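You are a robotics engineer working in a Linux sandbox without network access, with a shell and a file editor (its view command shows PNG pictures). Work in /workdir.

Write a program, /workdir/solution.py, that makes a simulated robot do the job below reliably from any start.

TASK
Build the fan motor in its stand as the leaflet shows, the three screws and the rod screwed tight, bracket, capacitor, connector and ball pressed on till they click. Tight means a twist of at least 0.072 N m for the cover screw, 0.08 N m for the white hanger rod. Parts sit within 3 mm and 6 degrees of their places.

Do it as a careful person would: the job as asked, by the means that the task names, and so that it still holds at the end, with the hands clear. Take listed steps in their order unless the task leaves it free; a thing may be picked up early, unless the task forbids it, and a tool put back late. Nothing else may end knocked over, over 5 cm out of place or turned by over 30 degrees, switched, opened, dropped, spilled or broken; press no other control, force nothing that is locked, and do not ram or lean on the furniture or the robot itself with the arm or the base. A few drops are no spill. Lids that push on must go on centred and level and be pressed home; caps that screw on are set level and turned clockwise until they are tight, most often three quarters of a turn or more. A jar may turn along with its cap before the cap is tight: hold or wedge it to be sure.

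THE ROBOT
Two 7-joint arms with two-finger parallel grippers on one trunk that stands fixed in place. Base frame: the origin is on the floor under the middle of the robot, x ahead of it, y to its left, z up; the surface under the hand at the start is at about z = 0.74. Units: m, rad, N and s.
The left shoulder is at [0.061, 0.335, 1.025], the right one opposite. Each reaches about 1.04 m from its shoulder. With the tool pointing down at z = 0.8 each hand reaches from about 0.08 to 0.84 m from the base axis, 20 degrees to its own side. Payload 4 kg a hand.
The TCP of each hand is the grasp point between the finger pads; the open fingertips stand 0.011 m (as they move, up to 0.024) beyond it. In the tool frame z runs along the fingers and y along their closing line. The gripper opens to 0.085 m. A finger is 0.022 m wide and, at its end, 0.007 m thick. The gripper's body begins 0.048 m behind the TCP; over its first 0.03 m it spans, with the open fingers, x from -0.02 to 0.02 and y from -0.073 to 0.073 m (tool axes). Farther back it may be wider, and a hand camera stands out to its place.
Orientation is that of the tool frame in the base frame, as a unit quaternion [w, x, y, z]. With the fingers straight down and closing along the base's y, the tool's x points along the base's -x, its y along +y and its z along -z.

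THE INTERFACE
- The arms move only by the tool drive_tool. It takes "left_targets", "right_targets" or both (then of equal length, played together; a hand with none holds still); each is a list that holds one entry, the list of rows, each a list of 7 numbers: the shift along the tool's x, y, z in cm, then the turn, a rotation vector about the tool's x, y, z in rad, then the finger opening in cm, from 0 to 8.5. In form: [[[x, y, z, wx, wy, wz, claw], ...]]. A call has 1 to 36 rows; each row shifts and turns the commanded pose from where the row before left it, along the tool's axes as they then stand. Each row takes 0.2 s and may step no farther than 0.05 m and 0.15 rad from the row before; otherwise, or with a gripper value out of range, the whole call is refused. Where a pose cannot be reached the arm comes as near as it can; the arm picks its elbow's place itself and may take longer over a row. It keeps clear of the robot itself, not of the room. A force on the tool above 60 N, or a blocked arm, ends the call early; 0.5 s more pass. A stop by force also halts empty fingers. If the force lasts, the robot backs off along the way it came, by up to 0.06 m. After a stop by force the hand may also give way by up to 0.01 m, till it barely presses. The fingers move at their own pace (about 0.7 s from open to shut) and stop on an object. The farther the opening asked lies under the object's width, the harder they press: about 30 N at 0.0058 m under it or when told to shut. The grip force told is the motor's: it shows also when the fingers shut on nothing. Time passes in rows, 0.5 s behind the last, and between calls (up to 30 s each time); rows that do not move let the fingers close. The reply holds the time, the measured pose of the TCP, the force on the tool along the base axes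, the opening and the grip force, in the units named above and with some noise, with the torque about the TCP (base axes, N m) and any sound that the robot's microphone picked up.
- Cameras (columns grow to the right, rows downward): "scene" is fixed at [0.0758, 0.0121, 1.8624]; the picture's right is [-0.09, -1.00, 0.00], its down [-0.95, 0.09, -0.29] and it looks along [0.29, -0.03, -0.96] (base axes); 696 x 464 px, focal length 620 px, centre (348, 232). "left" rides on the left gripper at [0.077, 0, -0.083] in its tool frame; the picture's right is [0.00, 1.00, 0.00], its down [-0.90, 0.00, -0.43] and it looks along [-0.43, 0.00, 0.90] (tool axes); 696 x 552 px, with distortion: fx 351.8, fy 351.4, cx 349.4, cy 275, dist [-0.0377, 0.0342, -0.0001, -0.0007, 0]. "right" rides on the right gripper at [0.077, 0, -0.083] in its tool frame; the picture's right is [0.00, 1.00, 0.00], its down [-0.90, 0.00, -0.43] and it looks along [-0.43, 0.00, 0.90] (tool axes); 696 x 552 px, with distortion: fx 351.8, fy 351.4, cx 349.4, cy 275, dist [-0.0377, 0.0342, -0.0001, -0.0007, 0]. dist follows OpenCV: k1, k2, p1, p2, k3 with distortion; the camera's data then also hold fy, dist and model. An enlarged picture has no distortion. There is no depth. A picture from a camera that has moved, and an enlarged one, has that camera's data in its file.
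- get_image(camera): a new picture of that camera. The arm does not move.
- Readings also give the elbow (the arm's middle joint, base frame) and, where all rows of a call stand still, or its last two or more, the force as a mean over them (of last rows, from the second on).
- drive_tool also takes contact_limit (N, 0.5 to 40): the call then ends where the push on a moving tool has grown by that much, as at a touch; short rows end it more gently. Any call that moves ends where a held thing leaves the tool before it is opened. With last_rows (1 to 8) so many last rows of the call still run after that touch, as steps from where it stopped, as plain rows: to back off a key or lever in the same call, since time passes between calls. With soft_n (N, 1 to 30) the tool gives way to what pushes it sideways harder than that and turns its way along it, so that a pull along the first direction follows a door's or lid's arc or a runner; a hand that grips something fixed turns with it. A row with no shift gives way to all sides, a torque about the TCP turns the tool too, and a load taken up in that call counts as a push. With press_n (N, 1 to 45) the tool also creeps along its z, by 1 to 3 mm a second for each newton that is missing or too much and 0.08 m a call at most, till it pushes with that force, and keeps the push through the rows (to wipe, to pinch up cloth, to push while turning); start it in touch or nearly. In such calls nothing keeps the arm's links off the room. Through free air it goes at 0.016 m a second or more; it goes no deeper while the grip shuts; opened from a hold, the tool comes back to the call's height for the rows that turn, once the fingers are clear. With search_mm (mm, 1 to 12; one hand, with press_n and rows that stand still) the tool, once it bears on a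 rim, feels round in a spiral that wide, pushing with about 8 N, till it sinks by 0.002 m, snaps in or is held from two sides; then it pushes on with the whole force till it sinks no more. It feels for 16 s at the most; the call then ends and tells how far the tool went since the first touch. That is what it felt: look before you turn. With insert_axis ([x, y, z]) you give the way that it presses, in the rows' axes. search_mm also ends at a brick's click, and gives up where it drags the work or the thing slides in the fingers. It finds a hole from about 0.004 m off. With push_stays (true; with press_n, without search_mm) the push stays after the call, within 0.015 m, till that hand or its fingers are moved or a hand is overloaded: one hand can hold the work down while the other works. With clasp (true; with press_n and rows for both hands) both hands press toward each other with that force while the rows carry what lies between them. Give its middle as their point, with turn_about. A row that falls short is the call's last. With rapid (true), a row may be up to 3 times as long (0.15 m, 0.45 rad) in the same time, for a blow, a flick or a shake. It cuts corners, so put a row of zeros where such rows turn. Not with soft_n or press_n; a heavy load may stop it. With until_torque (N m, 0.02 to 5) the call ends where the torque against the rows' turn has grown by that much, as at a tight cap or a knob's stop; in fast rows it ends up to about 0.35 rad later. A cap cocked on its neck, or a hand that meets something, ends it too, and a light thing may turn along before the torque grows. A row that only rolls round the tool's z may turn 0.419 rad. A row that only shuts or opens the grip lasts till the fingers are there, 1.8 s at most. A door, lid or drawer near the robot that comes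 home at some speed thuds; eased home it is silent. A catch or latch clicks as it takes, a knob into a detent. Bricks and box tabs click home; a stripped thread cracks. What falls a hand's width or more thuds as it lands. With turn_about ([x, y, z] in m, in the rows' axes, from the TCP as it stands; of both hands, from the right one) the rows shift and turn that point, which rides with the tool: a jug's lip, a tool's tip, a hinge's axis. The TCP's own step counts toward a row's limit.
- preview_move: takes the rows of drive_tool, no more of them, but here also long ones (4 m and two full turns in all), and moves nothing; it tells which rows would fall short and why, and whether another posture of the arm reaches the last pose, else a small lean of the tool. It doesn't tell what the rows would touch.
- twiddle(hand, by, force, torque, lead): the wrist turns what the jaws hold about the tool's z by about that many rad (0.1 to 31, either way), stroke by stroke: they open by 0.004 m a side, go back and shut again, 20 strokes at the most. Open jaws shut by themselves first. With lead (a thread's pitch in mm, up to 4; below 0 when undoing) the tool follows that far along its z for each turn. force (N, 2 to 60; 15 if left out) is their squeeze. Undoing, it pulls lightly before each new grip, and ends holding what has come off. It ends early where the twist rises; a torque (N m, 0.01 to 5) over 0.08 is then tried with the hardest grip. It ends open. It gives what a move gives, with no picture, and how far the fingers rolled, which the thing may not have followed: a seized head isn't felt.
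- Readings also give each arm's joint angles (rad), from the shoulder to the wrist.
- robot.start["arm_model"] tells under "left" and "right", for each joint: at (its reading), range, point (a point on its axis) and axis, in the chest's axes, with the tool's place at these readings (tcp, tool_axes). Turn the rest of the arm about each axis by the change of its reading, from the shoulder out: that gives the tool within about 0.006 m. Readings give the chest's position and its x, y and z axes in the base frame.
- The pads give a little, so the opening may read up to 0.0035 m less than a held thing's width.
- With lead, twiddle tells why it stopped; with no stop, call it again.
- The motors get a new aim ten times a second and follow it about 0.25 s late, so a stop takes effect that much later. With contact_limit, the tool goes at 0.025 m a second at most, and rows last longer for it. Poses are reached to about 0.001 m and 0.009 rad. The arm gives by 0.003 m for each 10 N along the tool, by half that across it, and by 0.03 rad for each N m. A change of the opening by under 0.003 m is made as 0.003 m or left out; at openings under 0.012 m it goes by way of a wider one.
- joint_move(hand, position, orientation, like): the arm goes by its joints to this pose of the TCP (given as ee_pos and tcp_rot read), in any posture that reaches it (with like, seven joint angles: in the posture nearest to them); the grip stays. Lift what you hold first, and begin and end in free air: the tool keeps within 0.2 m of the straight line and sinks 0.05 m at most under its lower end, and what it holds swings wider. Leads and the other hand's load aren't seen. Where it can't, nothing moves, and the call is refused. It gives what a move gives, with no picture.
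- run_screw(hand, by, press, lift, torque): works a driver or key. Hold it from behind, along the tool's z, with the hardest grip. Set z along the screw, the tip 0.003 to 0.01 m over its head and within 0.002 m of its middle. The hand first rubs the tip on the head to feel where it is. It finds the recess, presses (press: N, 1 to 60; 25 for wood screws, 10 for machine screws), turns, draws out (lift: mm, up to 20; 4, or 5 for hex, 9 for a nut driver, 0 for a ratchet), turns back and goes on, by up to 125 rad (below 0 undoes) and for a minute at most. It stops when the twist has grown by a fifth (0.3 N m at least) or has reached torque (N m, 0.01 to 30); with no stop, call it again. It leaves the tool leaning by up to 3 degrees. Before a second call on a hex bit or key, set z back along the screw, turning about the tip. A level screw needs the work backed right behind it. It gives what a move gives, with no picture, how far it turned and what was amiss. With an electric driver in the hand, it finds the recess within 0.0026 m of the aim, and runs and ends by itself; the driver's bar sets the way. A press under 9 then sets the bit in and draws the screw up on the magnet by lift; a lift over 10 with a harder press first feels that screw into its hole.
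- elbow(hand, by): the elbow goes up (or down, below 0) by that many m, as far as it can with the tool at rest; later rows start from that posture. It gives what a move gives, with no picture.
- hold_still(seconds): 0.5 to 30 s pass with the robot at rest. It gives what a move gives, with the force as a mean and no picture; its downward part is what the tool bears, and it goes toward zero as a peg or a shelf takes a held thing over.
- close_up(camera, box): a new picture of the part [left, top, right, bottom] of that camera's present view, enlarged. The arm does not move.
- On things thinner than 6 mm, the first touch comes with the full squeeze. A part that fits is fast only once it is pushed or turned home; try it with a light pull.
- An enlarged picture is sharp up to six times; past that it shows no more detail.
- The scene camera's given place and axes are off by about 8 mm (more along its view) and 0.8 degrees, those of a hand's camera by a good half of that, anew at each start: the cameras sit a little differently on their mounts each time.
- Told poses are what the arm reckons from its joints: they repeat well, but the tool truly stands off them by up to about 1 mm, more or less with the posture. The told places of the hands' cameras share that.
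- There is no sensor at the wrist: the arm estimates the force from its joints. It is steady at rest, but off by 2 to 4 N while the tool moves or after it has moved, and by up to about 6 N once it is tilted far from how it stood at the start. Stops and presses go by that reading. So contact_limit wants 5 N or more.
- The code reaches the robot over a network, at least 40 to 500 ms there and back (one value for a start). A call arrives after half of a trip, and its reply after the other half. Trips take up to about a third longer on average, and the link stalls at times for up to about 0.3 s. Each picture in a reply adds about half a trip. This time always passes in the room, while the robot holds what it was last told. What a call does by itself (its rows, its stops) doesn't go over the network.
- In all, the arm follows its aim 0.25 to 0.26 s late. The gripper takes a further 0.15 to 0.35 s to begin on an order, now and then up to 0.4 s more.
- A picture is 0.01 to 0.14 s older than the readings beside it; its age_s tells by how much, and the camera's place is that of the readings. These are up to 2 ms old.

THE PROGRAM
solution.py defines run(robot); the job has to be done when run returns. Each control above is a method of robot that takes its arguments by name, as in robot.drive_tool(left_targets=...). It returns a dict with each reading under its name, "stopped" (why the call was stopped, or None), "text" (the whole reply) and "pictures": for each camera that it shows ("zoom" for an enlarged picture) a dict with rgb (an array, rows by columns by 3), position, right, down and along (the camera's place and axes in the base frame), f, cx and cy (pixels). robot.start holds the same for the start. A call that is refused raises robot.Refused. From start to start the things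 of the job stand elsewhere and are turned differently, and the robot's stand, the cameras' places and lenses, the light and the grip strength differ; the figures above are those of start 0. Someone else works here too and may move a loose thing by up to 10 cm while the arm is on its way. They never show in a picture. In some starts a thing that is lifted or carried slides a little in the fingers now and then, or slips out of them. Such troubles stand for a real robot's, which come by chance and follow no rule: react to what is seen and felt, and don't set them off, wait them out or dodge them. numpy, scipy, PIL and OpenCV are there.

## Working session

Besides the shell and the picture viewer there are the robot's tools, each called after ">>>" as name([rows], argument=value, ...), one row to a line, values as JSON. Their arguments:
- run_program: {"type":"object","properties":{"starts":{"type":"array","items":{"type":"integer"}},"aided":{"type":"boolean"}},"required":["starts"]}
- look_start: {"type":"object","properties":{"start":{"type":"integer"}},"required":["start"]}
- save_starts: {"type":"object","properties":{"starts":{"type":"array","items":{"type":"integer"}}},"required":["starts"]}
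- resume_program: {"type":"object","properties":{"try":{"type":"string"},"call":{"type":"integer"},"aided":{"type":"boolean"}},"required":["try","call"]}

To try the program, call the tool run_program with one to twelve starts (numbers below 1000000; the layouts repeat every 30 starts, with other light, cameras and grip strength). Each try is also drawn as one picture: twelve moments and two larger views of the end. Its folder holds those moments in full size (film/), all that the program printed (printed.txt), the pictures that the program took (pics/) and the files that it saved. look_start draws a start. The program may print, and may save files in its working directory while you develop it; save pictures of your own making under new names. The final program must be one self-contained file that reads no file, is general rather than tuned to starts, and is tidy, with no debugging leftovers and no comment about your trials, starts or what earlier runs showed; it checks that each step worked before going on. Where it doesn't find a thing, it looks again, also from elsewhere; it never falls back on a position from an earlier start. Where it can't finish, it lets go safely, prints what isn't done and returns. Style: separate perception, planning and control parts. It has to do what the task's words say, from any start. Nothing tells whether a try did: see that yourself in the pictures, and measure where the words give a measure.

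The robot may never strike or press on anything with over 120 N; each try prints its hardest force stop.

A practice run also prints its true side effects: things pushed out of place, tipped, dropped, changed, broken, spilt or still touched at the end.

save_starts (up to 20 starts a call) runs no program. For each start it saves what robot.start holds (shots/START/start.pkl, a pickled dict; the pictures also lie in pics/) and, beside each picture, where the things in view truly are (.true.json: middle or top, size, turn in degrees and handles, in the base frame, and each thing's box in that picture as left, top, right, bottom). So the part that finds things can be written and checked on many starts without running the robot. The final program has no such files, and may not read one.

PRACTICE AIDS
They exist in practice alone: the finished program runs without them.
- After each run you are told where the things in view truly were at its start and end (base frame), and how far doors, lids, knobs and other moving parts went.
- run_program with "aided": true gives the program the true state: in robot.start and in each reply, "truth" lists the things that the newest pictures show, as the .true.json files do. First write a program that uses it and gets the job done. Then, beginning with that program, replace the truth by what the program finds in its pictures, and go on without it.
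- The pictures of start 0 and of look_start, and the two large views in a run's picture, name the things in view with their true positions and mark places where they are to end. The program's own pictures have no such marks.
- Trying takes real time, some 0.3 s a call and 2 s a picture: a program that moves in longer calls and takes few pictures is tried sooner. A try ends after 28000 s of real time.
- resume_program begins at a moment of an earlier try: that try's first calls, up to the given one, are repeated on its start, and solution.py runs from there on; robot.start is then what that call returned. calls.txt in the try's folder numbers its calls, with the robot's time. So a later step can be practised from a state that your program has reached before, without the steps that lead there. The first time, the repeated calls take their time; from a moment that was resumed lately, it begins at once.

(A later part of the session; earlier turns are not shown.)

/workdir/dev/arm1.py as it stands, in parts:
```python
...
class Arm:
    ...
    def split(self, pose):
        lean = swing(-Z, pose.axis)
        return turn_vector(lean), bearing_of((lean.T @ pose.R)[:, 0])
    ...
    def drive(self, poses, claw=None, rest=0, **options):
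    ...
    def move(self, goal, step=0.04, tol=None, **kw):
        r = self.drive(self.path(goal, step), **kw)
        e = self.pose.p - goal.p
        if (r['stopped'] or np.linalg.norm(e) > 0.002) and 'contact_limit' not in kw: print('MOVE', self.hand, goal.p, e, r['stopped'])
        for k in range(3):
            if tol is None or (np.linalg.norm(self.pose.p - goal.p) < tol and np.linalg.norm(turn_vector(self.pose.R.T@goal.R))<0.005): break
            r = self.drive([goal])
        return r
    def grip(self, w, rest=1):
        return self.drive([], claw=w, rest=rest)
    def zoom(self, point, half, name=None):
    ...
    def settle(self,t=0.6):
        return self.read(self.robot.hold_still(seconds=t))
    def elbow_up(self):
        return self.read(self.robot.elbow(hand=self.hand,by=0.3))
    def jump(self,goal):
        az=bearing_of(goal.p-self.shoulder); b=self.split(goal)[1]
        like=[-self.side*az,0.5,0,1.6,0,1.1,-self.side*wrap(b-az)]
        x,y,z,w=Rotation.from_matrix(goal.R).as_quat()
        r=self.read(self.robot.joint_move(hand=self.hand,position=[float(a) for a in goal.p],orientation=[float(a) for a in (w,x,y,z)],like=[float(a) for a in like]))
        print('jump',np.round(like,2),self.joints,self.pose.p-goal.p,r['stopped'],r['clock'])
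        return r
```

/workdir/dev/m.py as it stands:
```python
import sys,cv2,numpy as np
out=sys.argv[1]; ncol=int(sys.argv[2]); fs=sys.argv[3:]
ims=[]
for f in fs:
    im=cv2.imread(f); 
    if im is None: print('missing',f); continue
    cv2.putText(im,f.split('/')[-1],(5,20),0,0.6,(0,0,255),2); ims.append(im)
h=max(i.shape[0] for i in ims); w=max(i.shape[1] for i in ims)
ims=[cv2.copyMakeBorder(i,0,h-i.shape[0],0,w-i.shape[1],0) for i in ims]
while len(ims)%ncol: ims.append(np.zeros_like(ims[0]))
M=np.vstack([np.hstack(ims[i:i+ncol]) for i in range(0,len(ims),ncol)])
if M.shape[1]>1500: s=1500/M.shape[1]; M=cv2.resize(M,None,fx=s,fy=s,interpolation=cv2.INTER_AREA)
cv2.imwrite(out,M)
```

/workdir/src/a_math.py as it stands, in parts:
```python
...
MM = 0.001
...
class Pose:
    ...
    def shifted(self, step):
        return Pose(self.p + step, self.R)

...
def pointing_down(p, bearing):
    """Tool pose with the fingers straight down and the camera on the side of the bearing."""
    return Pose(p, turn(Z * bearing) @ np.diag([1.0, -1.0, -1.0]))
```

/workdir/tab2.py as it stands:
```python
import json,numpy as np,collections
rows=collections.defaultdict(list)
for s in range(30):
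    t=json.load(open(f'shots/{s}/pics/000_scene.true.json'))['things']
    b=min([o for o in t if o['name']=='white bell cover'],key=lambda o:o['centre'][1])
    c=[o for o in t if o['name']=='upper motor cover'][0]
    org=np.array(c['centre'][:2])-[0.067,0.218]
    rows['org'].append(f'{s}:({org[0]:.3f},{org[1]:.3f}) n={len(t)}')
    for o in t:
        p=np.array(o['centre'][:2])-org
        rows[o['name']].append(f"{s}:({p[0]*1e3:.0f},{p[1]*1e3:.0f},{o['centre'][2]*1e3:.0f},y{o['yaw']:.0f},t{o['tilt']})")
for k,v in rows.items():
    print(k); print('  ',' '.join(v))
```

View /workdir/start0/pics/000_scene.png

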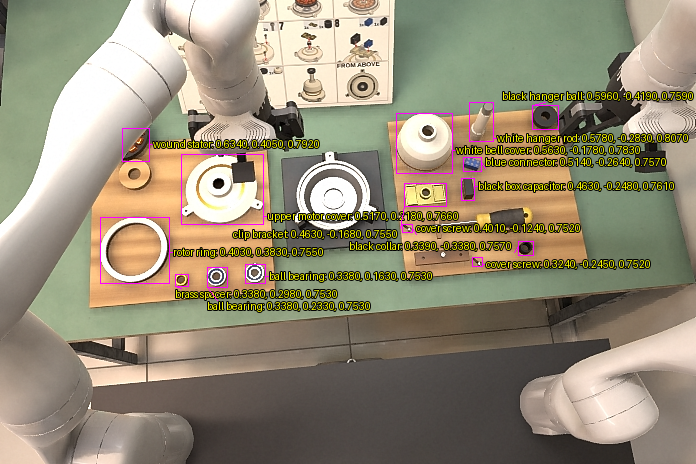

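```bash
cd /workdir; ls runs/007_start0/*.png | xargs -n1 basename | tr '\n' ' '; echo; ls runs/008_start0/*.png | xargs -n1 basename | tr '\n' ' '; echo; ls pics; cat tab.txt | head -5; python3 tab2.py | head -70
```

```text
ball_-135.png ball_-45.png ball_135.png ball_45.png ball_low-90.png ball_top.png bearing_-135.png bearing_-45.png bearing_135.png bearing_45.png bearing_low90.png bearing_top.png bell_-135.png bell_-45.png bell_135.png bell_45.png bell_low90.png bell_top.png bracket_-135.png bracket_-45.png bracket_135.png bracket_45.png bracket_low150.png bracket_top.png cap_-135.png cap_-45.png cap_135.png cap_45.png cap_low-110.png cap_low110.png cap_top.png collar_-135.png collar_-45.png collar_135.png collar_45.png collar_low-90.png collar_top.png conn_-135.png conn_-45.png conn_135.png conn_45.png conn_top.png driver_-135.png driver_-45.png driver_135.png driver_45.png driver_top.png film.png fingL_0.png fingL_14.png fingL_20.png fingL_30.png fingL_40.png fingL_55.png fingL_6.png fingL_70.png fingL_85.png fingR_0.png fingR_14.png fingR_20.png fingR_30.png fingR_40.png fingR_55.png fingR_6.png fingR_70.png fingR_85.png ring_-135.png ring_-45.png ring_135.png ring_45.png ring_low90.png ring_top.png rod_-135.png rod_-45.png rod_135.png rod_45.png rod_low-90.png rod_top.png screwly_-135.png screwly_-45.png screwly_135.png screwly_45.png screwly_low-90.png screwly_top.png screwup_-135.png screwup_-45.png screwup_135.png screwup_45.png screwup_low-90.png screwup_top.png shaft_-90.png shaft_90.png shaft_low-90.png shaft_low90.png shaft_top.png spacer_-135.png spacer_-45.png spacer_135.png spacer_45.png spacer_low90.png spacer_top.png standL_-135.png standL_-45.png standL_135.png standL_45.png standL_low-150.png standL_low90.png standL_top.png standLh_-135.png standLh_-45.png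 standLh_135.png standLh_45.png standLh_top.png standR_-135.png standR_-45.png standR_135.png standR_45.png standR_low-90.png standR_low150.png standR_top.png stator_-135.png stator_-45.png stator_135.png stator_45.png stator_low-90.png stator_low90.png stator_top.png strip_-135.png strip_-45.png strip_135.png strip_45.png strip_top.png upear_-90.png upear_90.png upear_low-60.png upear_low90.png upear_top.png upper_-135.png upper_-45.png upper_135.png upper_45.png upper_low-90.png upper_low90.png upper_top.png 
ball_-135.png ball_-45.png ball_135.png ball_45.png ball_low170.png ball_top.png bell_-135.png bell_-45.png bell_135.png bell_45.png bell_low90.png bell_top.png bracket_-135.png bracket_-45.png bracket_135.png bracket_45.png bracket_low150.png bracket_top.png cal_00.png cal_01.png cal_02.png cal_03.png cal_04.png cal_05.png cal_06.png cal_07.png cal_08.png cal_09.png cal_10.png cal_11.png cal_12.png cal_13.png cal_14.png cal_15.png cal_16.png cal_17.png cal_18.png cal_19.png cal_20.png cap_-135.png cap_-45.png cap_135.png cap_45.png cap_low-110.png cap_low110.png cap_top.png collar_-135.png collar_-45.png collar_135.png collar_45.png collar_low90.png collar_top.png conn_-135.png conn_-45.png conn_135.png conn_45.png conn_top.png driver_-135.png driver_-45.png driver_135.png driver_45.png driver_top.png film.png fingR_0.png fingR_14.png fingR_20.png fingR_30.png fingR_40.png fingR_55.png fingR_6.png fingR_70.png fingR_85.png rod_-135.png rod_-45.png rod_135.png rod_45.png rod_low-90.png rod_top.png screwly_-135.png screwly_-45.png screwly_135.png screwly_45.png screwly_low90.png screwly_top.png screwup_-135.png screwup_-45.png screwup_135.png screwup_45.png screwup_low-90.png screwup_top.png strip_-135.png strip_-45.png strip_135.png strip_45.png strip_top.png 
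a.png
b.png
c.png
scenes0.png
scenes1.png
scenes2.png
scenes3.png
scenes4.png
== start 0 L [0.445, 0.1133, 1.0725] R [0.4052, -0.3631, 1.0959] scene [0.0758 0.0121 1.8624] 620.5 lf 351.8 351.8
   ball bearing           [0.338, 0.163, 0.753] yaw   -90 tilt   0 z [0.748, 0.759]
   ball bearing           [0.338, 0.233, 0.753] yaw   -90 tilt   0 z [0.748, 0.759]
   black box capacitor    [0.463, -0.248, 0.761] yaw   -90 tilt   0 z [0.748, 0.774]
   black collar           [0.339, -0.338, 0.757] yaw   119 tilt   0 z [0.748, 0.766]
org
   0:(0.450,0.000) n=16 1:(0.550,0.150) n=16 2:(0.550,0.100) n=16 3:(0.550,0.000) n=16 4:(0.400,0.000) n=16 5:(0.500,0.050) n=16 6:(0.450,-0.050) n=16 7:(0.450,0.150) n=16 8:(0.400,0.050) n=16 9:(0.400,0.100) n=16 10:(0.550,0.100) n=16 11:(0.550,0.000) n=16 12:(0.500,0.000) n=16 13:(0.550,0.050) n=16 14:(0.500,0.050) n=16 15:(0.550,0.150) n=16 16:(0.450,0.100) n=16 17:(0.600,0.100) n=16 18:(0.500,0.150) n=16 19:(0.550,0.100) n=16 20:(0.500,0.000) n=16 21:(0.550,0.000) n=16 22:(0.550,0.000) n=16 23:(0.450,-0.050) n=16 24:(0.550,0.150) n=16 25:(0.450,0.100) n=16 26:(0.400,0.150) n=16 27:(0.550,0.000) n=16 28:(0.400,0.100) n=16 29:(0.500,0.000) n=16
ball bearing
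   0:(-112,163,753,y-90,t0) 0:(-112,233,753,y-90,t0) 1:(-112,163,753,y-90,t0) 1:(-112,233,753,y-90,t0) 2:(-112,163,753,y-90,t0) 2:(-112,233,753,y-90,t0) 3:(-112,163,753,y-90,t0) 3:(-112,233,753,y-90,t0) 4:(-112,163,753,y-90,t0) 4:(-112,233,753,y-90,t0) 5:(-112,163,753,y-90,t0) 5:(-112,233,753,y-90,t0) 6:(-112,163,753,y-90,t0) 6:(-112,233,753,y-90,t0) 7:(-112,163,753,y-90,t0) 7:(-154,382,751,y124,t21) 8:(-112,163,753,y-90,t0) 8:(-154,419,751,y159,t22) 9:(-112,163,753,y-90,t0) 9:(-112,233,753,y-90,t0) 10:(-112,163,753,y-90,t0) 10:(-112,233,753,y-90,t0) 11:(-112,163,753,y-90,t0) 11:(-154,391,751,y-81,t22) 12:(-112,163,753,y-90,t0) 12:(-112,233,753,y-90,t0) 13:(-112,163,753,y-90,t0) 13:(-162,386,750,y-10,t15) 14:(-112,163,753,y-90,t0) 14:(-2,480,750,y-103,t17) 15:(-112,163,753,y-90,t0) 15:(-112,233,753,y-90,t0) 16:(-156,376,751,y-157,t20) 16:(-112,233,753,y-90,t0) 17:(-112,163,753,y-90,t0) 17:(-112,233,753,y-90,t0) 18:(-112,163,753,y-90,t0) 18:(-112,233,753,y-90,t0) 19:(-112,163,753,y-90,t0) 19:(-112,233,753,y-90,t0) 20:(-112,163,753,y-90,t0) 20:(-112,233,753,y-90,t0) 21:(-112,163,753,y-90,t0) 21:(-112,233,753,y-90,t0) 22:(-112,163,753,y-90,t0) 22:(-141,397,753,y180,t0) 23:(-112,163,753,y-90,t0) 23:(-112,233,753,y-90,t0) 24:(-112,163,753,y-90,t0) 24:(-112,233,753,y-90,t0) 25:(-112,163,753,y-90,t0) 25:(-112,233,753,y-90,t0) 26:(-112,163,753,y-90,t0) 26:(-112,233,753,y-90,t0) 27:(-112,163,753,y-90,t0) 27:(-112,233,753,y-90,t0) 28:(-112,163,753,y-90,t0) 28:(-112,233,753,y-90,t0) 29:(-112,163,753,y-90,t0) 29:(-112,233,753,y-90,t0)
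rotor ring
   0:(-47,383,755,y-90,t0) 1:(-47,383,755,y-90,t0) 2:(-47,383,755,y-90,t0) 3:(-47,383,755,y-90,t0) 4:(-47,383,755,y-90,t0) 5:(-47,383,755,y-90,t0) 6:(-47,383,755,y-90,t0) 7:(-47,383,755,y-90,t0) 8:(-47,383,755,y-90,t0) 9:(-47,383,755,y-90,t0) 10:(-47,383,755,y-90,t0) 11:(-47,383,755,y-90,t0) 12:(-47,383,755,y-90,t0) 13:(-47,383,755,y-90,t0) 14:(-47,383,755,y-90,t0) 15:(-47,383,755,y-90,t0) 16:(-47,383,755,y-90,t0) 17:(-47,383,755,y-90,t0) 18:(-47,383,755,y-90,t0) 19:(-47,383,755,y-90,t0) 20:(-47,383,755,y-90,t0) 21:(-47,383,755,y-90,t0) 22:(-47,383,755,y-90,t0) 23:(-47,383,755,y-90,t0) 24:(-47,383,755,y-90,t0) 25:(-47,383,755,y-90,t0) 26:(-47,383,755,y-90,t0) 27:(-47,383,755,y-90,t0) 28:(-47,383,755,y-90,t0) 29:(-47,383,755,y-90,t0)
wound stator
   0:(184,405,792,y64,t0) 1:(103,383,802,y-90,t0) 2:(183,375,796,y114,t29) 3:(182,406,792,y-111,t0) 4:(217,417,792,y-180,t0) 5:(238,347,792,y-175,t0) 6:(103,383,802,y-90,t0) 7:(187,402,796,y162,t29) 8:(182,413,792,y-88,t0) 9:(103,383,802,y-90,t0) 10:(159,416,800,y-68,t2) 11:(103,383,802,y-90,t0) 12:(172,410,800,y-156,t0) 13:(103,383,802,y-90,t0) 14:(184,408,792,y-57,t0) 15:(171,402,800,y150,t0) 16:(187,417,792,y49,t0) 17:(103,383,802,y-90,t0) 18:(181,393,797,y143,t29) 19:(188,381,796,y95,t29) 20:(103,383,802,y-90,t0) 21:(181,395,792,y-153,t0) 22:(103,383,802,y-90,t0) 23:(184,382,792,y-10,t0) 24:(222,395,792,y-138,t0) 25:(103,383,802,y-90,t0) 26:(186,384,792,y11,t0) 27:(103,383,802,y-90,t0) 28:(103,383,802,y-90,t0) 29:(103,383,802,y-90,t0)
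brass spacer
   0:(-112,298,753,y-90,t0) 1:(-161,363,745,y-25,t0) 2:(-153,371,750,y-136,t33) 3:(-137,401,753,y99,t0) 4:(-112,298,753,y-90,t0) 5:(-112,298,753,y-90,t0) 7:(-112,298,753,y-90,t0) 8:(-112,298,753,y-90,t0) 9:(-112,298,753,y-90,t0) 10:(-112,298,753,y-90,t0) 11:(-112,298,753,y-90,t0) 12:(-72,482,745,y2,t0) 13:(-112,298,753,y-90,t0) 14:(-136,358,753,y119,t0) 15:(-144,381,753,y-153,t0) 16:(-112,298,753,y-90,t0) 17:(86,482,745,y133,t0) 18:(2,481,745,y75,t0) 19:(-154,367,750,y126,t31) 20:(-112,298,753,y-90,t0) 21:(-112,298,753,y-90,t0) 22:(30,482,745,y-93,t0) 23:(-12,474,750,y64,t33) 24:(-112,298,753,y-90,t0) 25:(-157,366,749,y98,t24) 26:(-112,298,753,y-90,t0) 27:(-112,298,753,y-90,t0) 28:(3,474,750,y155,t35) 29:(108,482,745,y1,t0)
upper motor cover
   0:(67,218,766,y-90,t0) 1:(67,218,766,y-90,t0) 2:(67,218,766,y-90,t0) 3:(67,218,766,y-90,t0) 4:(67,218,766,y-90,t0) 5:(67,218,766,y-90,t0) 6:(67,218,766,y-90,t0) 7:(67,218,766,y-90,t0) 8:(67,218,766,y-90,t0) 9:(67,218,766,y-90,t0) 10:(67,218,766,y-90,t0) 11:(67,218,766,y-90,t0) 12:(67,218,766,y-90,t0) 13:(67,218,766,y-90,t0) 14:(67,218,766,y-90,t0) 15:(67,218,766,y-90,t0) 16:(67,218,766,y-90,t0) 17:(67,218,766,y-90,t0) 18:(67,218,766,y-90,t0) 19:(67,218,766,y-90,t0) 20:(67,218,766,y-90,t0) 21:(67,218,766,y-90,t0) 22:(67,218,766,y-90,t0) 23:(67,218,766,y-90,t0) 24:(67,218,766,y-90,t0) 25:(67,218,766,y-90,t0) 26:(67,218,766,y-90,t0) 27:(67,218,766,y-90,t0) 28:(67,218,766,y-90,t0) 29:(67,218,766,y-90,t0)
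black collar
   0:(-111,-338,757,y119,t0) 1:(-129,-335,757,y21,t0) 2:(-137,-173,757,y139,t0) 3:(-112,-283,757,y-90,t0) 4:(-112,-283,757,y-90,t0) 5:(-125,-370,757,y172,t0) 6:(-117,-365,757,y94,t0) 7:(-105,-316,757,y-69,t0) 8:(-103,-348,757,y-35,t0) 9:(-127,-258,757,y-35,t0) 10:(10,-146,757,y-159,t0) 11:(-111,-256,757,y0,t0) 12:(-112,-309,757,y-22,t0) 13:(-108,-306,757,y166,t0) 14:(-131,-119,757,y93,t0) 15:(-112,-283,757,y-90,t0) 16:(-114,-263,757,y-156,t0) 17:(-114,-330,757,y-147,t0) 18:(-121,-360,757,y148,t0) 19:(-74,-387,757,y-3,t0) 20:(-135,-303,757,y-25,t0) 21:(-136,-372,757,y29,t0) 22:(-127,-333,757,y56,t0) 23:(-104,-317,757,y-30,t0) 24:(-99,-335,757,y-89,t0) 25:(-112,-283,757,y-90,t0) 26:(-128,-271,757,y-141,t0) 27:(-101,-348,757,y9,t0) 28:(-107,-313,757,y55,t0) 29:(-112,-283,757,y-90,t0)
white bell cover
   0:(113,-178,783,y-90,t0) 1:(113,-178,783,y-90,t0) 2:(113,-178,783,y-90,t0) 3:(113,-178,783,y-90,t0) 4:(113,-178,783,y-90,t0) 5:(113,-178,783,y-90,t0) 6:(113,-178,783,y-90,t0) 7:(113,-178,783,y-90,t0) 8:(113,-178,783,y-90,t0) 9:(113,-178,783,y-90,t0) 10:(113,-178,783,y-90,t0) 11:(113,-178,783,y-90,t0) 12:(113,-178,783,y-90,t0) 13:(113,-178,783,y-90,t0) 14:(167,-381,783,y71,t0) 15:(113,-178,783,y-90,t0) 16:(113,-178,783,y-90,t0) 17:(113,-178,783,y-90,t0) 18:(113,-178,783,y-90,t0) 19:(113,-178,783,y-90,t0) 20:(113,-178,783,y-90,t0) 21:(113,-178,783,y-90,t0) 22:(113,-178,783,y-90,t0) 23:(113,-178,783,y-90,t0) 24:(113,-178,783,y-90,t0) 25:(113,-178,783,y-90,t0) 26:(113,-178,783,y-90,t0) 27:(113,-178,783,y-90,t0) 28:(113,-178,783,y-90,t0) 29:(113,-178,783,y-90,t0)
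cover screw
   0:(-49,-124,752,y44,t81) 0:(-112,-183,758,y-90,t0) 0:(-126,-245,752,y39,t81) 1:(-92,-321,752,y-155,t81) 1:(-120,-122,751,y-38,t81) 1:(-104,-382,752,y-151,t81) 2:(1,-242,752,y83,t81) 2:(-128,-326,752,y-91,t81) 2:(-107,-299,752,y-3,t81) 3:(-112,-148,758,y-90,t0) 3:(-95,-382,752,y-157,t81) 3:(-112,-218,758,y-90,t0) 4:(-95,-248,752,y66,t81) 4:(-112,-183,758,y-90,t0) 4:(-112,-218,758,y-90,t0) 5:(-112,-148,758,y-90,t0) 5:(-112,-183,758,y-90,t0) 5:(-91,-318,752,y-52,t81) 6:(-112,-148,758,y-90,t0) 6:(-79,-386,752,y-144,t81) 6:(-108,-309,752,y-147,t81) 7:(-112,-148,758,y-90,t0) 7:(25,-244,752,y-177,t81) 8:(-128,-308,752,y138,t81) 8:(-138,-248,752,y125,t81) 9:(-95,-351,752,y-106,t81) 9:(-112,-183,758,y-90,t0) 9:(-116,-375,752,y-167,t81) 10:(-112,-148,758,y-90,t0) 10:(-112,-278,752,y69,t81) 10:(-124,-118,752,y-2,t81) 11:(-112,-148,758,y-90,t0) 11:(-69,-129,751,y65,t81) 11:(-1,-231,751,y55,t81) 12:(-112,-148,758,y-90,t0) 12:(-136,-362,752,y-137,t81) 12:(-95,-254,752,y-57,t81) 13:(-112,-148,758,y-90,t0) 13:(-133,-263,752,y0,t81) 13:(-123,-341,752,y153,t81) 14:(44,-184,751,y-15,t81) 14:(-19,-259,751,y-167,t81) 14:(-11,-162,751,y164,t81) 15:(-112,-148,758,y-90,t0) 15:(-102,-254,752,y-106,t81) 15:(11,-123,752,y61,t81) 16:(-100,-118,752,y166,t81) 17:(-131,-251,752,y-169,t81) 17:(-76,-129,751,y79,t81) 17:(-115,-116,751,y48,t77) 18:(-105,-292,752,y-30,t81) 18:(-123,-315,752,y-13,t81) 18:(-81,-384,752,y-48,t81) 19:(-94,-344,751,y-133,t81) 19:(-119,-341,751,y-121,t81) 19:(-71,-122,751,y151,t81) 20:(-112,-148,758,y-90,t0) 20:(-96,-344,752,y-153,t81) 20:(-91,-302,752,y65,t81) 21:(-117,-333,752,y90,t81) 21:(-112,-183,758,y-90,t0) 21:(-96,-387,752,y-157,t81) 22:(-126,-286,752,y-68,t81) 22:(-102,-286,752,y-79,t81) 22:(29,-259,752,y48,t81) 23:(-62,-130,751,y157,t81) 23:(-95,-117,751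,y120,t78) 24:(-112,-148,758,y-90,t0) 24:(-115,-276,752,y-153,t81) 24:(-112,-218,758,y-90,t0) 25:(-106,-382,752,y-99,t81) 25:(-95,-251,752,y-176,t81) 25:(-112,-218,758,y-90,t0) 26:(-133,-348,752,y34,t81) 26:(-92,-324,752,y70,t81) 26:(-112,-218,758,y-90,t0) 27:(-137,-277,752,y175,t81) 27:(-109,-256,752,y36,t81) 27:(-63,-130,751,y-149,t81) 28:(-69,-127,752,y163,t81) 28:(-89,-262,752,y5,t81) 28:(-112,-218,758,y-90,t0) 29:(-96,-329,752,y179,t81) 29:(-73,-131,751,y-18,t81) 29:(-112,-218,758,y-90,t0)
clip bracket
   0:(13,-168,755,y-90,t0) 1:(13,-168,755,y-90,t0) 2:(13,-168,755,y-90,t0) 3:(7,-184,755,y93,t0) 4:(13,-168,755,y-90,t0) 5:(13,-168,755,y-90,t0) 6:(13,-168,755,y-90,t0) 7:(13,-168,755,y-90,t0) 8:(13,-168,755,y-90,t0) 9:(13,-168,755,y-90,t0) 10:(-137,-341,755,y13,t0) 11:(13,-168,755,y-90,t0) 12:(13,-168,755,y-90,t0) 13:(13,-168,755,y-90,t0) 14:(-106,-332,755,y86,t0) 15:(-127,-348,755,y-137,t0) 16:(13,-168,755,y-90,t0) 17:(13,-168,755,y-90,t0) 18:(13,-168,755,y-90,t0) 19:(13,-168,755,y-90,t0) 20:(13,-168,755,y-90,t0) 21:(13,-168,755,y-90,t0) 22:(13,-168,755,y-90,t0) 23:(13,-168,755,y-90,t0) 24:(13,-168,755,y-90,t0) 25:(13,-168,755,y-90,t0) 26:(13,-168,755,y-90,t0) 27:(13,-168,755,y-90,t0) 28:(13,-168,755,y-90,t0) 29:(13,-168,755,y-90,t0)
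black box capacitor
   0:(13,-248,761,y-90,t0) 1:(13,-248,761,y-90,t0) 2:(-107,-352,756,y84,t90) 3:(-60,-120,756,y88,t90) 4:(2,-257,756,y-118,t90) 5:(13,-248,761,y-90,t0) 6:(-122,-257,756,y4,t90) 7:(-101,-374,756,y-6,t90) 8:(13,-248,761,y-90,t0) 9:(-4,-241,756,y61,t90) 10:(12,-235,756,y99,t90) 11:(-120,-103,753,y90,t67) 12:(25,-244,756,y31,t90) 13:(13,-248,761,y-90,t0) 14:(46,-145,756,y142,t90) 15:(19,-203,756,y-132,t90) 16:(-7,-238,756,y-103,t90) 17:(13,-248,761,y-90,t0) 18:(13,-248,761,y-90,t0) 19:(13,-248,761,y-90,t0) 20:(-102,-248,756,y80,t90) 21:(13,-248,761,y-90,t0) 22:(-107,-252,756,y71,t90) 23:(13,-248,761,y-90,t0) 24:(13,-248,761,y-90,t0) 25:(13,-248,761,y-90,t0) 26:(-78,-386,756,y112,t90) 27:(13,-248,761,y-90,t0) 28:(13,-248,761,y-90,t0) 29:(13,-248,761,y-90,t0)
blue connector
   0:(64,-264,757,y-25,t0) 1:(-47,-401,757,y15,t0) 2:(17,-400,757,y-88,t0) 3:(0,-367,757,y93,t0) 4:(14,-412,757,y113,t0) 5:(28,-354,757,y157,t0) 6:(49,-348,757,y32,t0) 7:(82,-406,757,y29,t0) 8:(64,-279,757,y89,t0) 9:(-45,-399,757,y75,t0) 10:(21,-354,757,y-141,t0) 11:(72,-269,757,y112,t0) 12:(138,-372,757,y-116,t0) 13:(45,-366,757,y-65,t0) 14:(75,-273,757,y104,t0) 15:(54,-287,757,y-122,t0) 16:(133,-385,757,y18,t0) 17:(139,-397,757,y-7,t0) 18:(17,-382,757,y114,t0) 19:(67,-263,757,y50,t0) 20:(152,-356,757,y-5,t0) 21:(29,-359,757,y-54,t0) 22:(95,-388,757,y30,t0) 23:(146,-334,757,y-21,t0) 24:(13,-401,757,y-54,t0) 25:(11,-397,757,y148,t0) 26:(9,-287,757,y-61,t0) 27:(16,-359,757,y80,t0) 28:(17,-412,757,y56,t0) 29:(-36,-393,757,y90,t0)
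white hanger rod
   0:(128,-283,807,y-90,t0) 1:(128,-283,807,y-90,t0) 2:(128,-283,807,y-90,t0) 3:(128,-283,807,y-90,t0) 4:(128,-283,807,y-90,t0) 5:(128,-283,807,y-90,t0) 6:(128,-283,807,y-90,t0) 7:(128,-283,807,y-90,t0) 8:(128,-283,807,y-90,t0) 9:(128,-283,807,y-90,t0) 10:(128,-283,807,y-90,t0) 11:(128,-283,807,y-90,t0) 12:(128,-283,807,y-90,t0) 13:(128,-283,807,y-90,t0) 14:(128,-283,807,y-90,t0) 15:(128,-283,807,y-90,t0) 16:(128,-283,807,y-90,t0) 17:(128,-283,807,y-90,t0) 18:(128,-283,807,y-90,t0) 19:(128,-283,807,y-90,t0) 20:(128,-283,807,y-90,t0) 21:(128,-283,807,y-90,t0) 22:(128,-283,807,y-90,t0) 23:(128,-283,807,y-90,t0) 24:(128,-283,807,y-90,t0) 25:(128,-283,807,y-90,t0) 26:(128,-283,807,y-90,t0) 27:(128,-283,807,y-90,t0) 28:(128,-283,807,y-90,t0) 29:(128,-283,807,y-90,t0)
black hanger ball
   0:(146,-419,759,y-119,t0) 1:(12,-372,759,y50,t0) 2:(89,-387,759,y11,t0) 3:(28,-315,759,y-176,t0) 4:(121,-352,759,y60,t0) 5:(-27,-416,759,y26,t0) 6:(112,-369,759,y-110,t0) 7:(24,-408,759,y-93,t0) 8:(-42,-398,759,y-108,t0) 9:(137,-346,759,y52,t0) 10:(98,-378,759,y-72,t0) 11:(150,-383,759,y-150,t0) 12:(76,-399,759,y-70,t0) 13:(122,-413,759,y139,t0) 14:(30,-380,759,y25,t0) 15:(-7,-407,759,y-44,t0) 16:(58,-340,759,y-8,t0) 17:(100,-338,759,y103,t0) 18:(80,-414,759,y-177,t0) 19:(38,-343,759,y100,t0) 20:(27,-363,759,y105,t0) 21:(-37,-402,759,y-172,t0) 22:(30,-402,759,y83,t0) 23:(64,-389,759,y-17,t0) 24:(107,-336,759,y89,t0) 25:(77,-411,759,y-177,t0) 26:(110,-390,759,y100,t0) 27:(134,-365,759,y-54,t0) 28:(60,-330,759,y141,t0) 29:(123,-411,759,y-89,t0)
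lower motor cover
   6:(27,7,766,y-90,t0) 7:(27,7,766,y-90,t0) 8:(27,7,766,y-90,t0) 23:(27,7,766,y-90,t0)
motor parts board
   16:(13,298,750,y-90,t0)
yellow screwdriver
   16:(-54,-252,768,y90,t2)
```

```bash
cd /workdir; python3 dev/m.py pics/a.png 4 runs/007_start0/{standL_top,standL_45,upper_45,upper_low90,ring_45,bearing_45,spacer_45,stator_45}.png runs/008_start0/{bracket_45,cap_45,conn_45,screwly_45,screwup_45,collar_45,ball_45,rod_45}.png
```

```text
(no output)
```

View /workdir/pics/a.png

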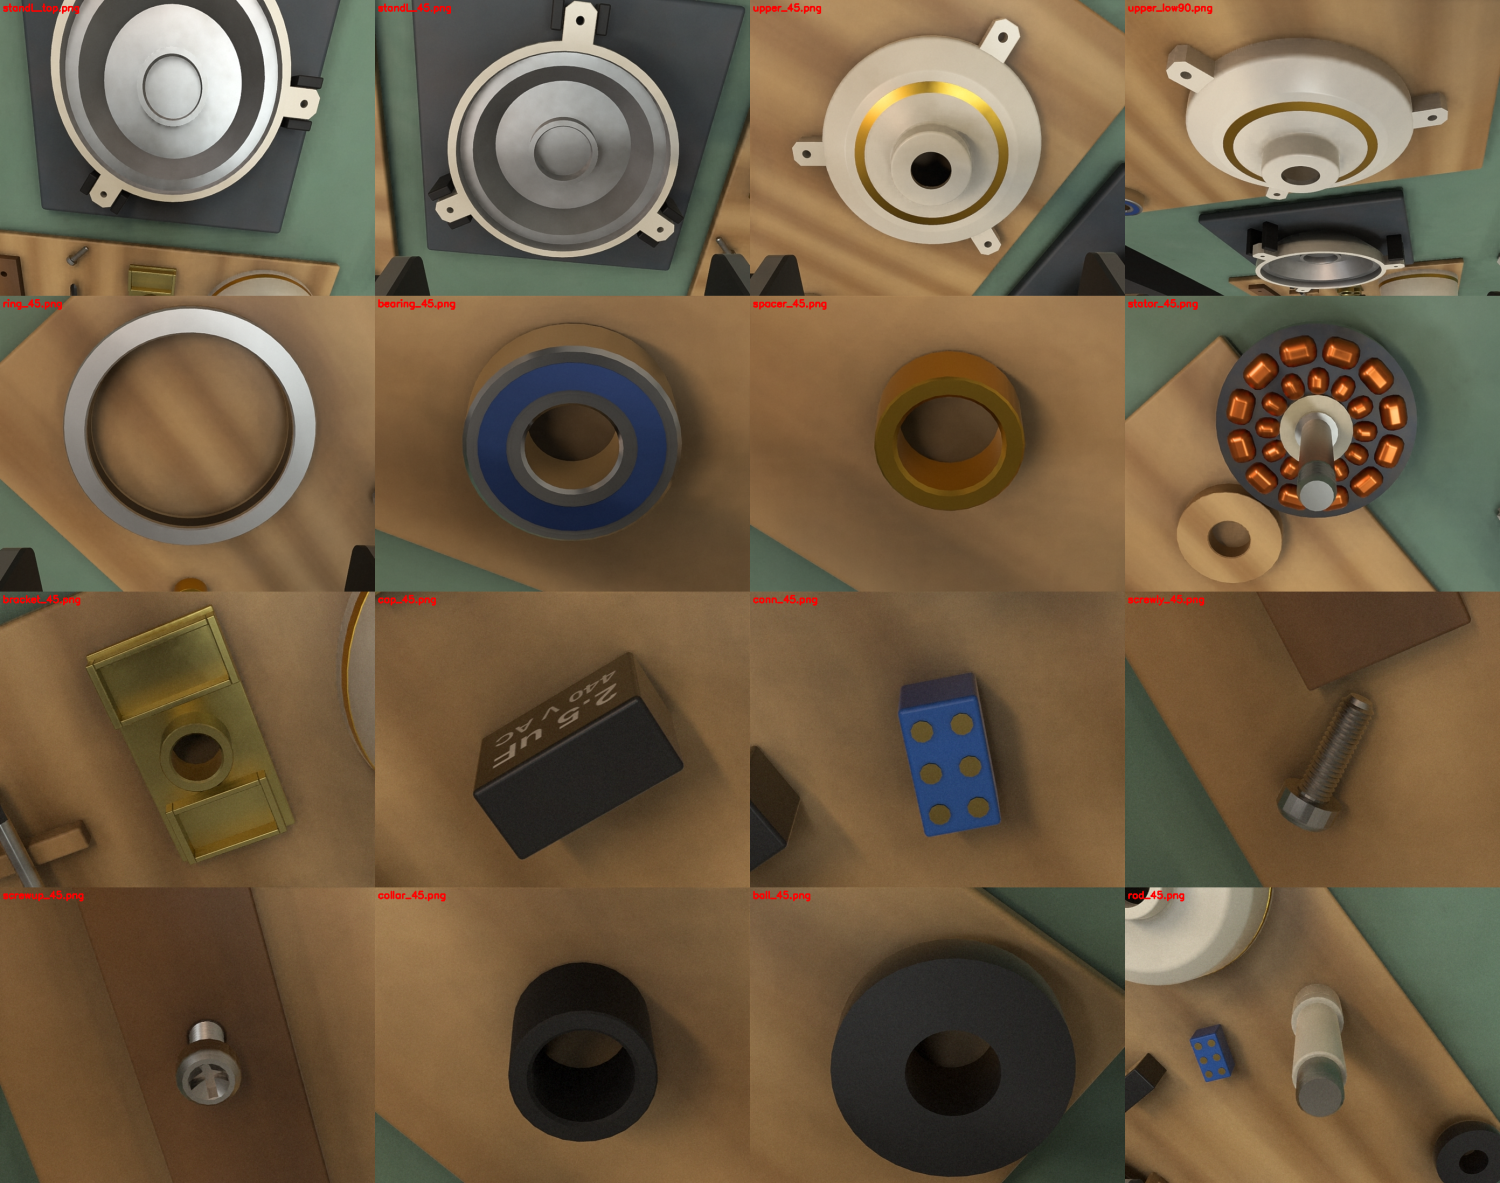

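```bash
cd /workdir; cat > dev/mech.py <<'EOF'
np.set_printoptions(precision=4,suppress=True,linewidth=160)
def tipz(w): return np.interp(w/MM,[0,6,14,20,30,40,55,70,85],[24,24.3,24.3,24.1,23.4,22.4,19.9,16.1,11])*MM
def say(tag,a,r=None):
    r=r or a.reply
    print(tag,'t',r['clock'],'p',a.pose.p*1000,'F',a.force,'M',a.moment,'open',a.opening,a.squeeze,'stop',r['stopped'], [l for l in r['text'].split('\n') if 'sound' in l.lower() or 'click' in l.lower()])
def pick(a,xy,z,w,b,wide=None,high=0.95,sq=6*MM):
    a.claw=wide or w+0.012
    a.move(pointing_down([*xy,high],b)); a.elbow_up()
    a.move(pointing_down([*xy,z+tipz(w)+0.03],b),tol=0.0004)
    a.move(pointing_down([*xy,z+tipz(w)],b),step=0.01,tol=0.0004)
    a.grip(max(0,w-sq),2); say('gripped',a)
    a.move(pointing_down([*xy,z+tipz(w)+0.02],b),step=0.01)
    a.move(pointing_down([*xy,high],b)); a.settle(); say('lifted',a)
def place(a,xy,z,w,b,high=0.95,start=0.012,press=10,search=None,release=True,name='x'):
    a.move(pointing_down([*xy,high],b)); a.elbow_up()
    a.move(pointing_down([*xy,z+tipz(w)+start+0.01],b),tol=0.0003)
    a.move(pointing_down([*xy,z+tipz(w)+start],b),tol=0.0003); a.settle(); say('above',a)
    a.zoom([*xy,z],0.04,name+'_above')
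    a.move(pointing_down([*xy,z+tipz(w)-0.003],b),step=0.004,contact_limit=7); say('down (want %.1f)'%((z+tipz(w))*1000),a); print(a.reply['text'][:200])
    a.settle(); say('rest',a)
    if search and a.pose.p[2]>z+tipz(w)+0.002:
        r=a.drive([],rest=3,press_n=press,search_mm=search); say('search',a); print(r['text'][:400])
    a.zoom([*xy,z],0.04,name+'_down')
    if release:
        a.grip(w+0.008,2); a.move(a.pose.shifted(Z*0.02),step=0.01); a.move(pointing_down([*xy,high],b)); a.settle(); a.zoom([*xy,z],0.08,name+'_after')
AX=[0.467,0.0075]
EOF
cat src/a_math.py dev/arm1.py dev/mech.py > solution.py; cat >> solution.py <<'EOF'
def run(robot):
    L=Arm(robot,'left'); R=Arm(robot,'right')
    R.jump(pointing_down([0.35,-0.3,1.0],0))
    L.jump(pointing_down([0.40,0.15,0.98],0))
    L.grip(0.0,2)
    L.move(pointing_down([0.36,0.20,0.79],0)); L.settle(); say('pre',L)
    L.move(pointing_down([0.36,0.20,0.765],0),step=0.002,contact_limit=6); say('touch',L); L.settle(); say('touch',L)
    for k in range(4):
        L.drive([L.pose.shifted(Z*0.0005)]); L.settle(); say('up',L)
    L.move(pointing_down([0.36,0.20,0.9],0))
    pick(L,[0.338,0.163],0.7545,0.035,np.pi/2)
    place(L,AX,0.7655,0.035,np.pi/2,search=4,name='bearing')
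    pick(L,[0.403+0.0565,0.383],0.7555,0.011,np.pi/2,wide=0.025)
    L.zoom(L.pose.p+[-0.05,0,-0.02],0.1,'ring_held')
    place(L,[AX[0]+0.0565,AX[1]],0.7815,0.011,np.pi/2,search=4,name='ring')
    pick(L,[0.634,0.405],0.80,0.015,np.pi/2,wide=0.035,high=1.0)
    place(L,AX,0.819,0.015,np.pi/2,search=4,high=1.0,name='stator',start=0.016)
    pick(L,[0.338,0.298],0.750,0.022,np.pi/2)
    place(L,AX,0.858,0.022,np.pi/2,search=4,name='spacer',start=0.012,release=False)
    L.move(pointing_down([*AX,0.845],np.pi/2),step=0.005,contact_limit=7); say('spacer down',L)
    L.zoom([*AX,0.82],0.05,'spacer_low')
EOF
```

```text
(no output)
```

>>> run_program(starts=[0], aided=true)

```text
start 0: the program ran to its end; ended at 224 s after 141 calls; force stops 0; side effects: cf spacer is still touched; picture: runs/009_start0/film.png
truly, at the start (base frame, m): ball bearing middle [0.338, 0.163, 0.753], turned -90.0 degrees; rotor ring middle [0.403, 0.383, 0.755], turned -90.0 degrees; wound stator middle [0.634, 0.405, 0.792], turned 64.0 degrees; brass spacer middle [0.338, 0.298, 0.753], turned -90.0 degrees; ball bearing middle [0.338, 0.233, 0.753], turned -90.0 degrees; upper motor cover middle [0.517, 0.218, 0.766], turned -90.0 degrees; black collar middle [0.339, -0.338, 0.757], turned 119.0 degrees; white bell cover middle [0.563, -0.178, 0.783], turned -90.0 degrees; cover screw middle [0.401, -0.124, 0.752], turned 44.0 degrees; cover screw middle [0.338, -0.183, 0.758], turned -90.0 degrees; cover screw middle [0.324, -0.245, 0.752], turned 39.0 degrees; clip bracket middle [0.463, -0.168, 0.755], turned -90.0 degrees; black box capacitor middle [0.463, -0.248, 0.761], turned -90.0 degrees; blue connector middle [0.514, -0.264, 0.757], turned -25.0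 degrees; white hanger rod middle [0.578, -0.283, 0.807], turned -90.0 degrees; black hanger ball middle [0.596, -0.419, 0.759], turned -119.0 degrees
truly, at the end (base frame, m): ball bearing middle [0.468, 0.008, 0.763], turned -90.0 degrees; rotor ring middle [0.41, 0.384, 0.755], turned -90.0 degrees; wound stator middle [0.468, 0.008, 0.812], turned 65.0 degrees; brass spacer middle [0.468, 0.007, 0.824], turned -90.0 degrees; ball bearing middle [0.338, 0.233, 0.753], turned -90.0 degrees; upper motor cover middle [0.517, 0.218, 0.766], turned -90.0 degrees; black collar middle [0.339, -0.338, 0.757], turned 119.0 degrees; white bell cover middle [0.563, -0.178, 0.783], turned -90.0 degrees; cover screw middle [0.401, -0.124, 0.752], turned 44.0 degrees; cover screw middle [0.338, -0.183, 0.758], turned -90.0 degrees; cover screw middle [0.324, -0.245, 0.752], turned 39.0 degrees; clip bracket middle [0.463, -0.168, 0.755], turned -90.0 degrees; black box capacitor middle [0.463, -0.248, 0.761], turned -90.0 degrees; blue connector middle [0.514, -0.264, 0.757], turned -25.0 degrees; white hanger rod middle [0.578, -0.283, 0.807], turned -90.0 degrees; black hanger ball middle [0.596, -0.419, 0.759], turned -119.0 degrees
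04.9 p [460.  383.4 884.5] F [-0.3  1.2  0.1] M [-0.17 -0.09  0.16] open 0.0056 0.2 stop None []
MOVE left [0.5235 0.0075 0.8278] [ 0.0016 -0.0013  0.0002] None
above t 121.3 p [523.4   7.9 817.3] F [ 1.8 -0.4  0.2] M [0.01 0.14 0.07] open 0.0056 0.1 stop None []
down (want 805.8) t 123.7 p [523.6   7.2 804.6] F [ 0.7 -1.2  3.7] M [0.09 0.22 0.07] open 0.0056 0.0 stop None []
clock: 123.7
left_ee_pos: [0.5236, 0.0072, 0.8046]
left_tcp_rot: [0.001, 0.705, 0.709, 0.003]
left_force: [0.7, -1.2, 3.7]
left_moment: [0.09, 0.22, 0.07]
left_opening: 0.0056
left_gripper_force: 0.0

rest t 125.2 p [523.6   7.2 804.6] F [ 0.8 -1.1  3.6] M [0.07 0.24 0.06] open 0.0056 0.1 stop None []
MOVE left [0.5233 0.0068 0.8245] [-0.0002  0.0009 -0.0018] None
gripped t 150.4 p [634.  404.3 824.7] F [-0.8 -1.2  0.1] M [ 0.05 -0.14  0.08] open 0.0144 22.8 stop None []
lifted t 154.9 p [ 634.8  404.4 1000. ] F [-0.1 -1.5 -7.2] M [0.08 0.   0.05] open 0.0144 22.4 stop None []
above t 167.4 p [466.4   6.9 859.9] F [ 0.9 -1.7 -6.9] M [0.32 0.12 0.  ] open 0.0144 22.4 stop None []
down (want 843.3) t 170.4 p [467.3   7.2 844.2] F [ 1.4 -1.5 -6.8] M [0.09 0.1  0.1 ] open 0.0144 22.8 stop stopped in row 5 (left hand): the force on the tool changed by as much as was asked; the commanded pose now lies on the row's line, as far along as the tool got []
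clock: 170.4
left_ee_pos: [0.4673, 0.0072, 0.8442]
left_tcp_rot: [0.001, 0.706, 0.708, -0.001]
left_force: [1.4, -1.5, -6.8]
left_moment: [0.09, 0.1, 0.1]
left_opening: 0.0144
left_gripper_force: 22.8
rest t 172.0 p [467.4   7.2 844.2] F [ 1.1 -1.1 -7.4] M [0.09 0.1  0.09] open 0.0144 22.9 stop None []
gripped t 197.0 p [337.8 298.  774.3] F [ 1.4 -0.1  0.2] M [-0.05  0.18  0.04] open 0.0203 17.9 stop None []
lifted t 201.8 p [338.9 297.2 950.1] F [ 1.5 -1.6  1.8] M [0.1  0.31 0.02] open 0.0203 17.5 stop None []
above t 216.4 p [466.7   8.3 894. ] F [ 0.3  0.1 -0.5] M [-0.01  0.07  0.1 ] open 0.0203 18.2 stop None []
down (want 882.0) t 218.9 p [466.9   7.4 878.5] F [ 1.3 -0.2  0.6] M [-0.01  0.17  0.05] open 0.0203 17.6 stop None []
clock: 218.9
left_ee_pos: [0.4669, 0.0074, 0.8785]
left_tcp_rot: [0.002, 0.707, 0.707, -0.001]
left_force: [1.3, -0.2, 0.6]
left_moment: [-0.01, 0.17, 0.05]
left_opening: 0.0203
left_gripper_force: 17
rest t 220.4 p [467.    7.3 878.7] F [ 1.3 -0.1  0.9] M [-0.01  0.19  0.05] open 0.0203 18.3 stop None []
spacer down t 223.5 p [467.4   7.3 844.7] F [ 1.9 -1.   0. ] M [0.15 0.17 0.17] open 0.0203 18.0 stop None []
```

```bash
cd /workdir; grep -v "^left_\|^clock\|^$" runs/009_start0/printed.txt | cut -c1-260 | head -40; python3 dev/m.py pics/a.png 3 runs/009_start0/{bearing_above,bearing_down,bearing_after,ring_held,stator_above,stator_after,spacer_above,spacer_down,spacer_low}.png
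```

```text
jump [ 0.12  0.5   0.    1.6   0.    1.1  -0.12] [ 0.021  0.021 -0.082  1.997  0.003  1.124 -0.105] [-0.0004 -0.0001  0.0002] None 8.5
jump [ 0.5  0.5  0.   1.6  0.   1.1 -0.5] [ 0.344  0.262 -0.175  1.785  0.049  1.1   -0.532] [ 0.0003 -0.0002 -0.0006] None 18.5
pre t 24.5 p [359.8 200.8 790.8] F [ 1.1 -1.9 -1.7] M [0.21 0.17 0.15] open 0.0 24.7 stop None []
touch t 27.8 p [359.7 199.9 771.5] F [-0.1 -1.8 -0.4] M [ 0.12 -0.03  0.05] open 0.0 24.4 stop stopped in row 12 (left hand): the force on the tool changed by as much as was asked; the commanded pose now lies on the row's line, as far along as the tool got []
touch t 29.3 p [359.8 199.9 771.5] F [ 0.1 -1.8 -0.4] M [ 0.12 -0.03  0.05] open 0.0 23.8 stop None []
up t 32.0 p [359.8 199.9 771.5] F [ 0.  -2.  -0.4] M [ 0.15 -0.04  0.06] open 0.0 24.1 stop None []
up t 34.7 p [359.8 200.3 772.5] F [-0.4 -2.4 -0.6] M [0.21 0.01 0.05] open 0.0 24.7 stop None []
up t 37.4 p [359.8 200.3 772.5] F [-0.4 -2.4 -0.6] M [0.2  0.   0.05] open 0.0 24.3 stop None []
up t 40.1 p [359.9 200.  773.5] F [-0.1 -2.1 -0.7] M [0.16 0.04 0.15] open 0.0 24.4 stop None []
gripped t 55.9 p [338.3 162.8 777.6] F [ 0.3 -1.1 -0.2] M [0.12 0.03 0.15] open 0.0347 25.8 stop None []
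lifted t 60.5 p [337.8 163.  949.3] F [-0.9 -0.3  0.8] M [-0.1  -0.03  0.08] open 0.0347 25.8 stop None []
above t 75.4 p [467.5   7.8 800.6] F [ 0.1 -1.4 -1.3] M [ 0.18 -0.03  0.01] open 0.0347 25.2 stop None []
down (want 788.4) t 78.1 p [466.7   7.5 787.8] F [-0.1 -1.2  1.4] M [ 0.11 -0.03  0.1 ] open 0.0347 25.3 stop stopped in row 4 (left hand): the force on the tool changed by as much as was asked; the commanded pose now lies on the row's line, as far along as th
l
rest t 79.7 p [466.7   7.5 787.8] F [-0.4 -1.1  1.1] M [ 0.1  -0.03  0.1 ] open 0.0347 25.8 stop None []
MOVE left [0.4595 0.383  0.95  ] [-0.0021  0.0004  0.0017] None
gripped t 100.5 p [459.2 382.8 780.1] F [-0.8 -0.3  0.8] M [0.02 0.08 0.11] open 0.012 18.4 stop None []
MOVE left [0.4595 0.383  0.95  ] [ 0.0004  0.0004 -0.0655] stopped in row 3 (left hand): the held thing left the tool; the commanded pose is now the measured one
lifted t 104.9 p [460.  383.4 884.5] F [-0.3  1.2  0.1] M [-0.17 -0.09  0.16] open 0.0056 0.2 stop None []
MOVE left [0.5235 0.0075 0.8278] [ 0.0016 -0.0013  0.0002] None
above t 121.3 p [523.4   7.9 817.3] F [ 1.8 -0.4  0.2] M [0.01 0.14 0.07] open 0.0056 0.1 stop None []
down (want 805.8) t 123.7 p [523.6   7.2 804.6] F [ 0.7 -1.2  3.7] M [0.09 0.22 0.07] open 0.0056 0.0 stop None []
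rest t 125.2 p [523.6   7.2 804.6] F [ 0.8 -1.1  3.6] M [0.07 0.24 0.06] open 0.0056 0.1 stop None []
MOVE left [0.5233 0.0068 0.8245] [-0.0002  0.0009 -0.0018] None
gripped t 150.4 p [634.  404.3 824.7] F [-0.8 -1.2  0.1] M [ 0.05 -0.14  0.08] open 0.0144 22.8 stop None []
lifted t 154.9 p [ 634.8  404.4 1000. ] F [-0.1 -1.5 -7.2] M [0.08 0.   0.05] open 0.0144 22.4 stop None []
above t 167.4 p [466.4   6.9 859.9] F [ 0.9 -1.7 -6.9] M [0.32 0.12 0.  ] open 0.0144 22.4 stop None []
down (want 843.3) t 170.4 p [467.3   7.2 844.2] F [ 1.4 -1.5 -6.8] M [0.09 0.1  0.1 ] open 0.0144 22.8 stop stopped in row 5 (left hand): the force on the tool changed by as much as was asked; the commanded pose now lies on the row's line, as far along as the 
rest t 172.0 p [467.4   7.2 844.2] F [ 1.1 -1.1 -7.4] M [0.09 0.1  0.09] open 0.0144 22.9 stop None []
gripped t 197.0 p [337.8 298.  774.3] F [ 1.4 -0.1  0.2] M [-0.05  0.18  0.04] open 0.0203 17.9 stop None []
lifted t 201.8 p [338.9 297.2 950.1] F [ 1.5 -1.6  1.8] M [0.1  0.31 0.02] open 0.0203 17.5 stop None []
above t 216.4 p [466.7   8.3 894. ] F [ 0.3  0.1 -0.5] M [-0.01  0.07  0.1 ] open 0.0203 18.2 stop None []
down (want 882.0) t 218.9 p [466.9   7.4 878.5] F [ 1.3 -0.2  0.6] M [-0.01  0.17  0.05] open 0.0203 17.6 stop None []
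rest t 220.4 p [467.    7.3 878.7] F [ 1.3 -0.1  0.9] M [-0.01  0.19  0.05] open 0.0203 18.3 stop None []
spacer down t 223.5 p [467.4   7.3 844.7] F [ 1.9 -1.   0. ] M [0.15 0.17 0.17] open 0.0203 18.0 stop None []
```

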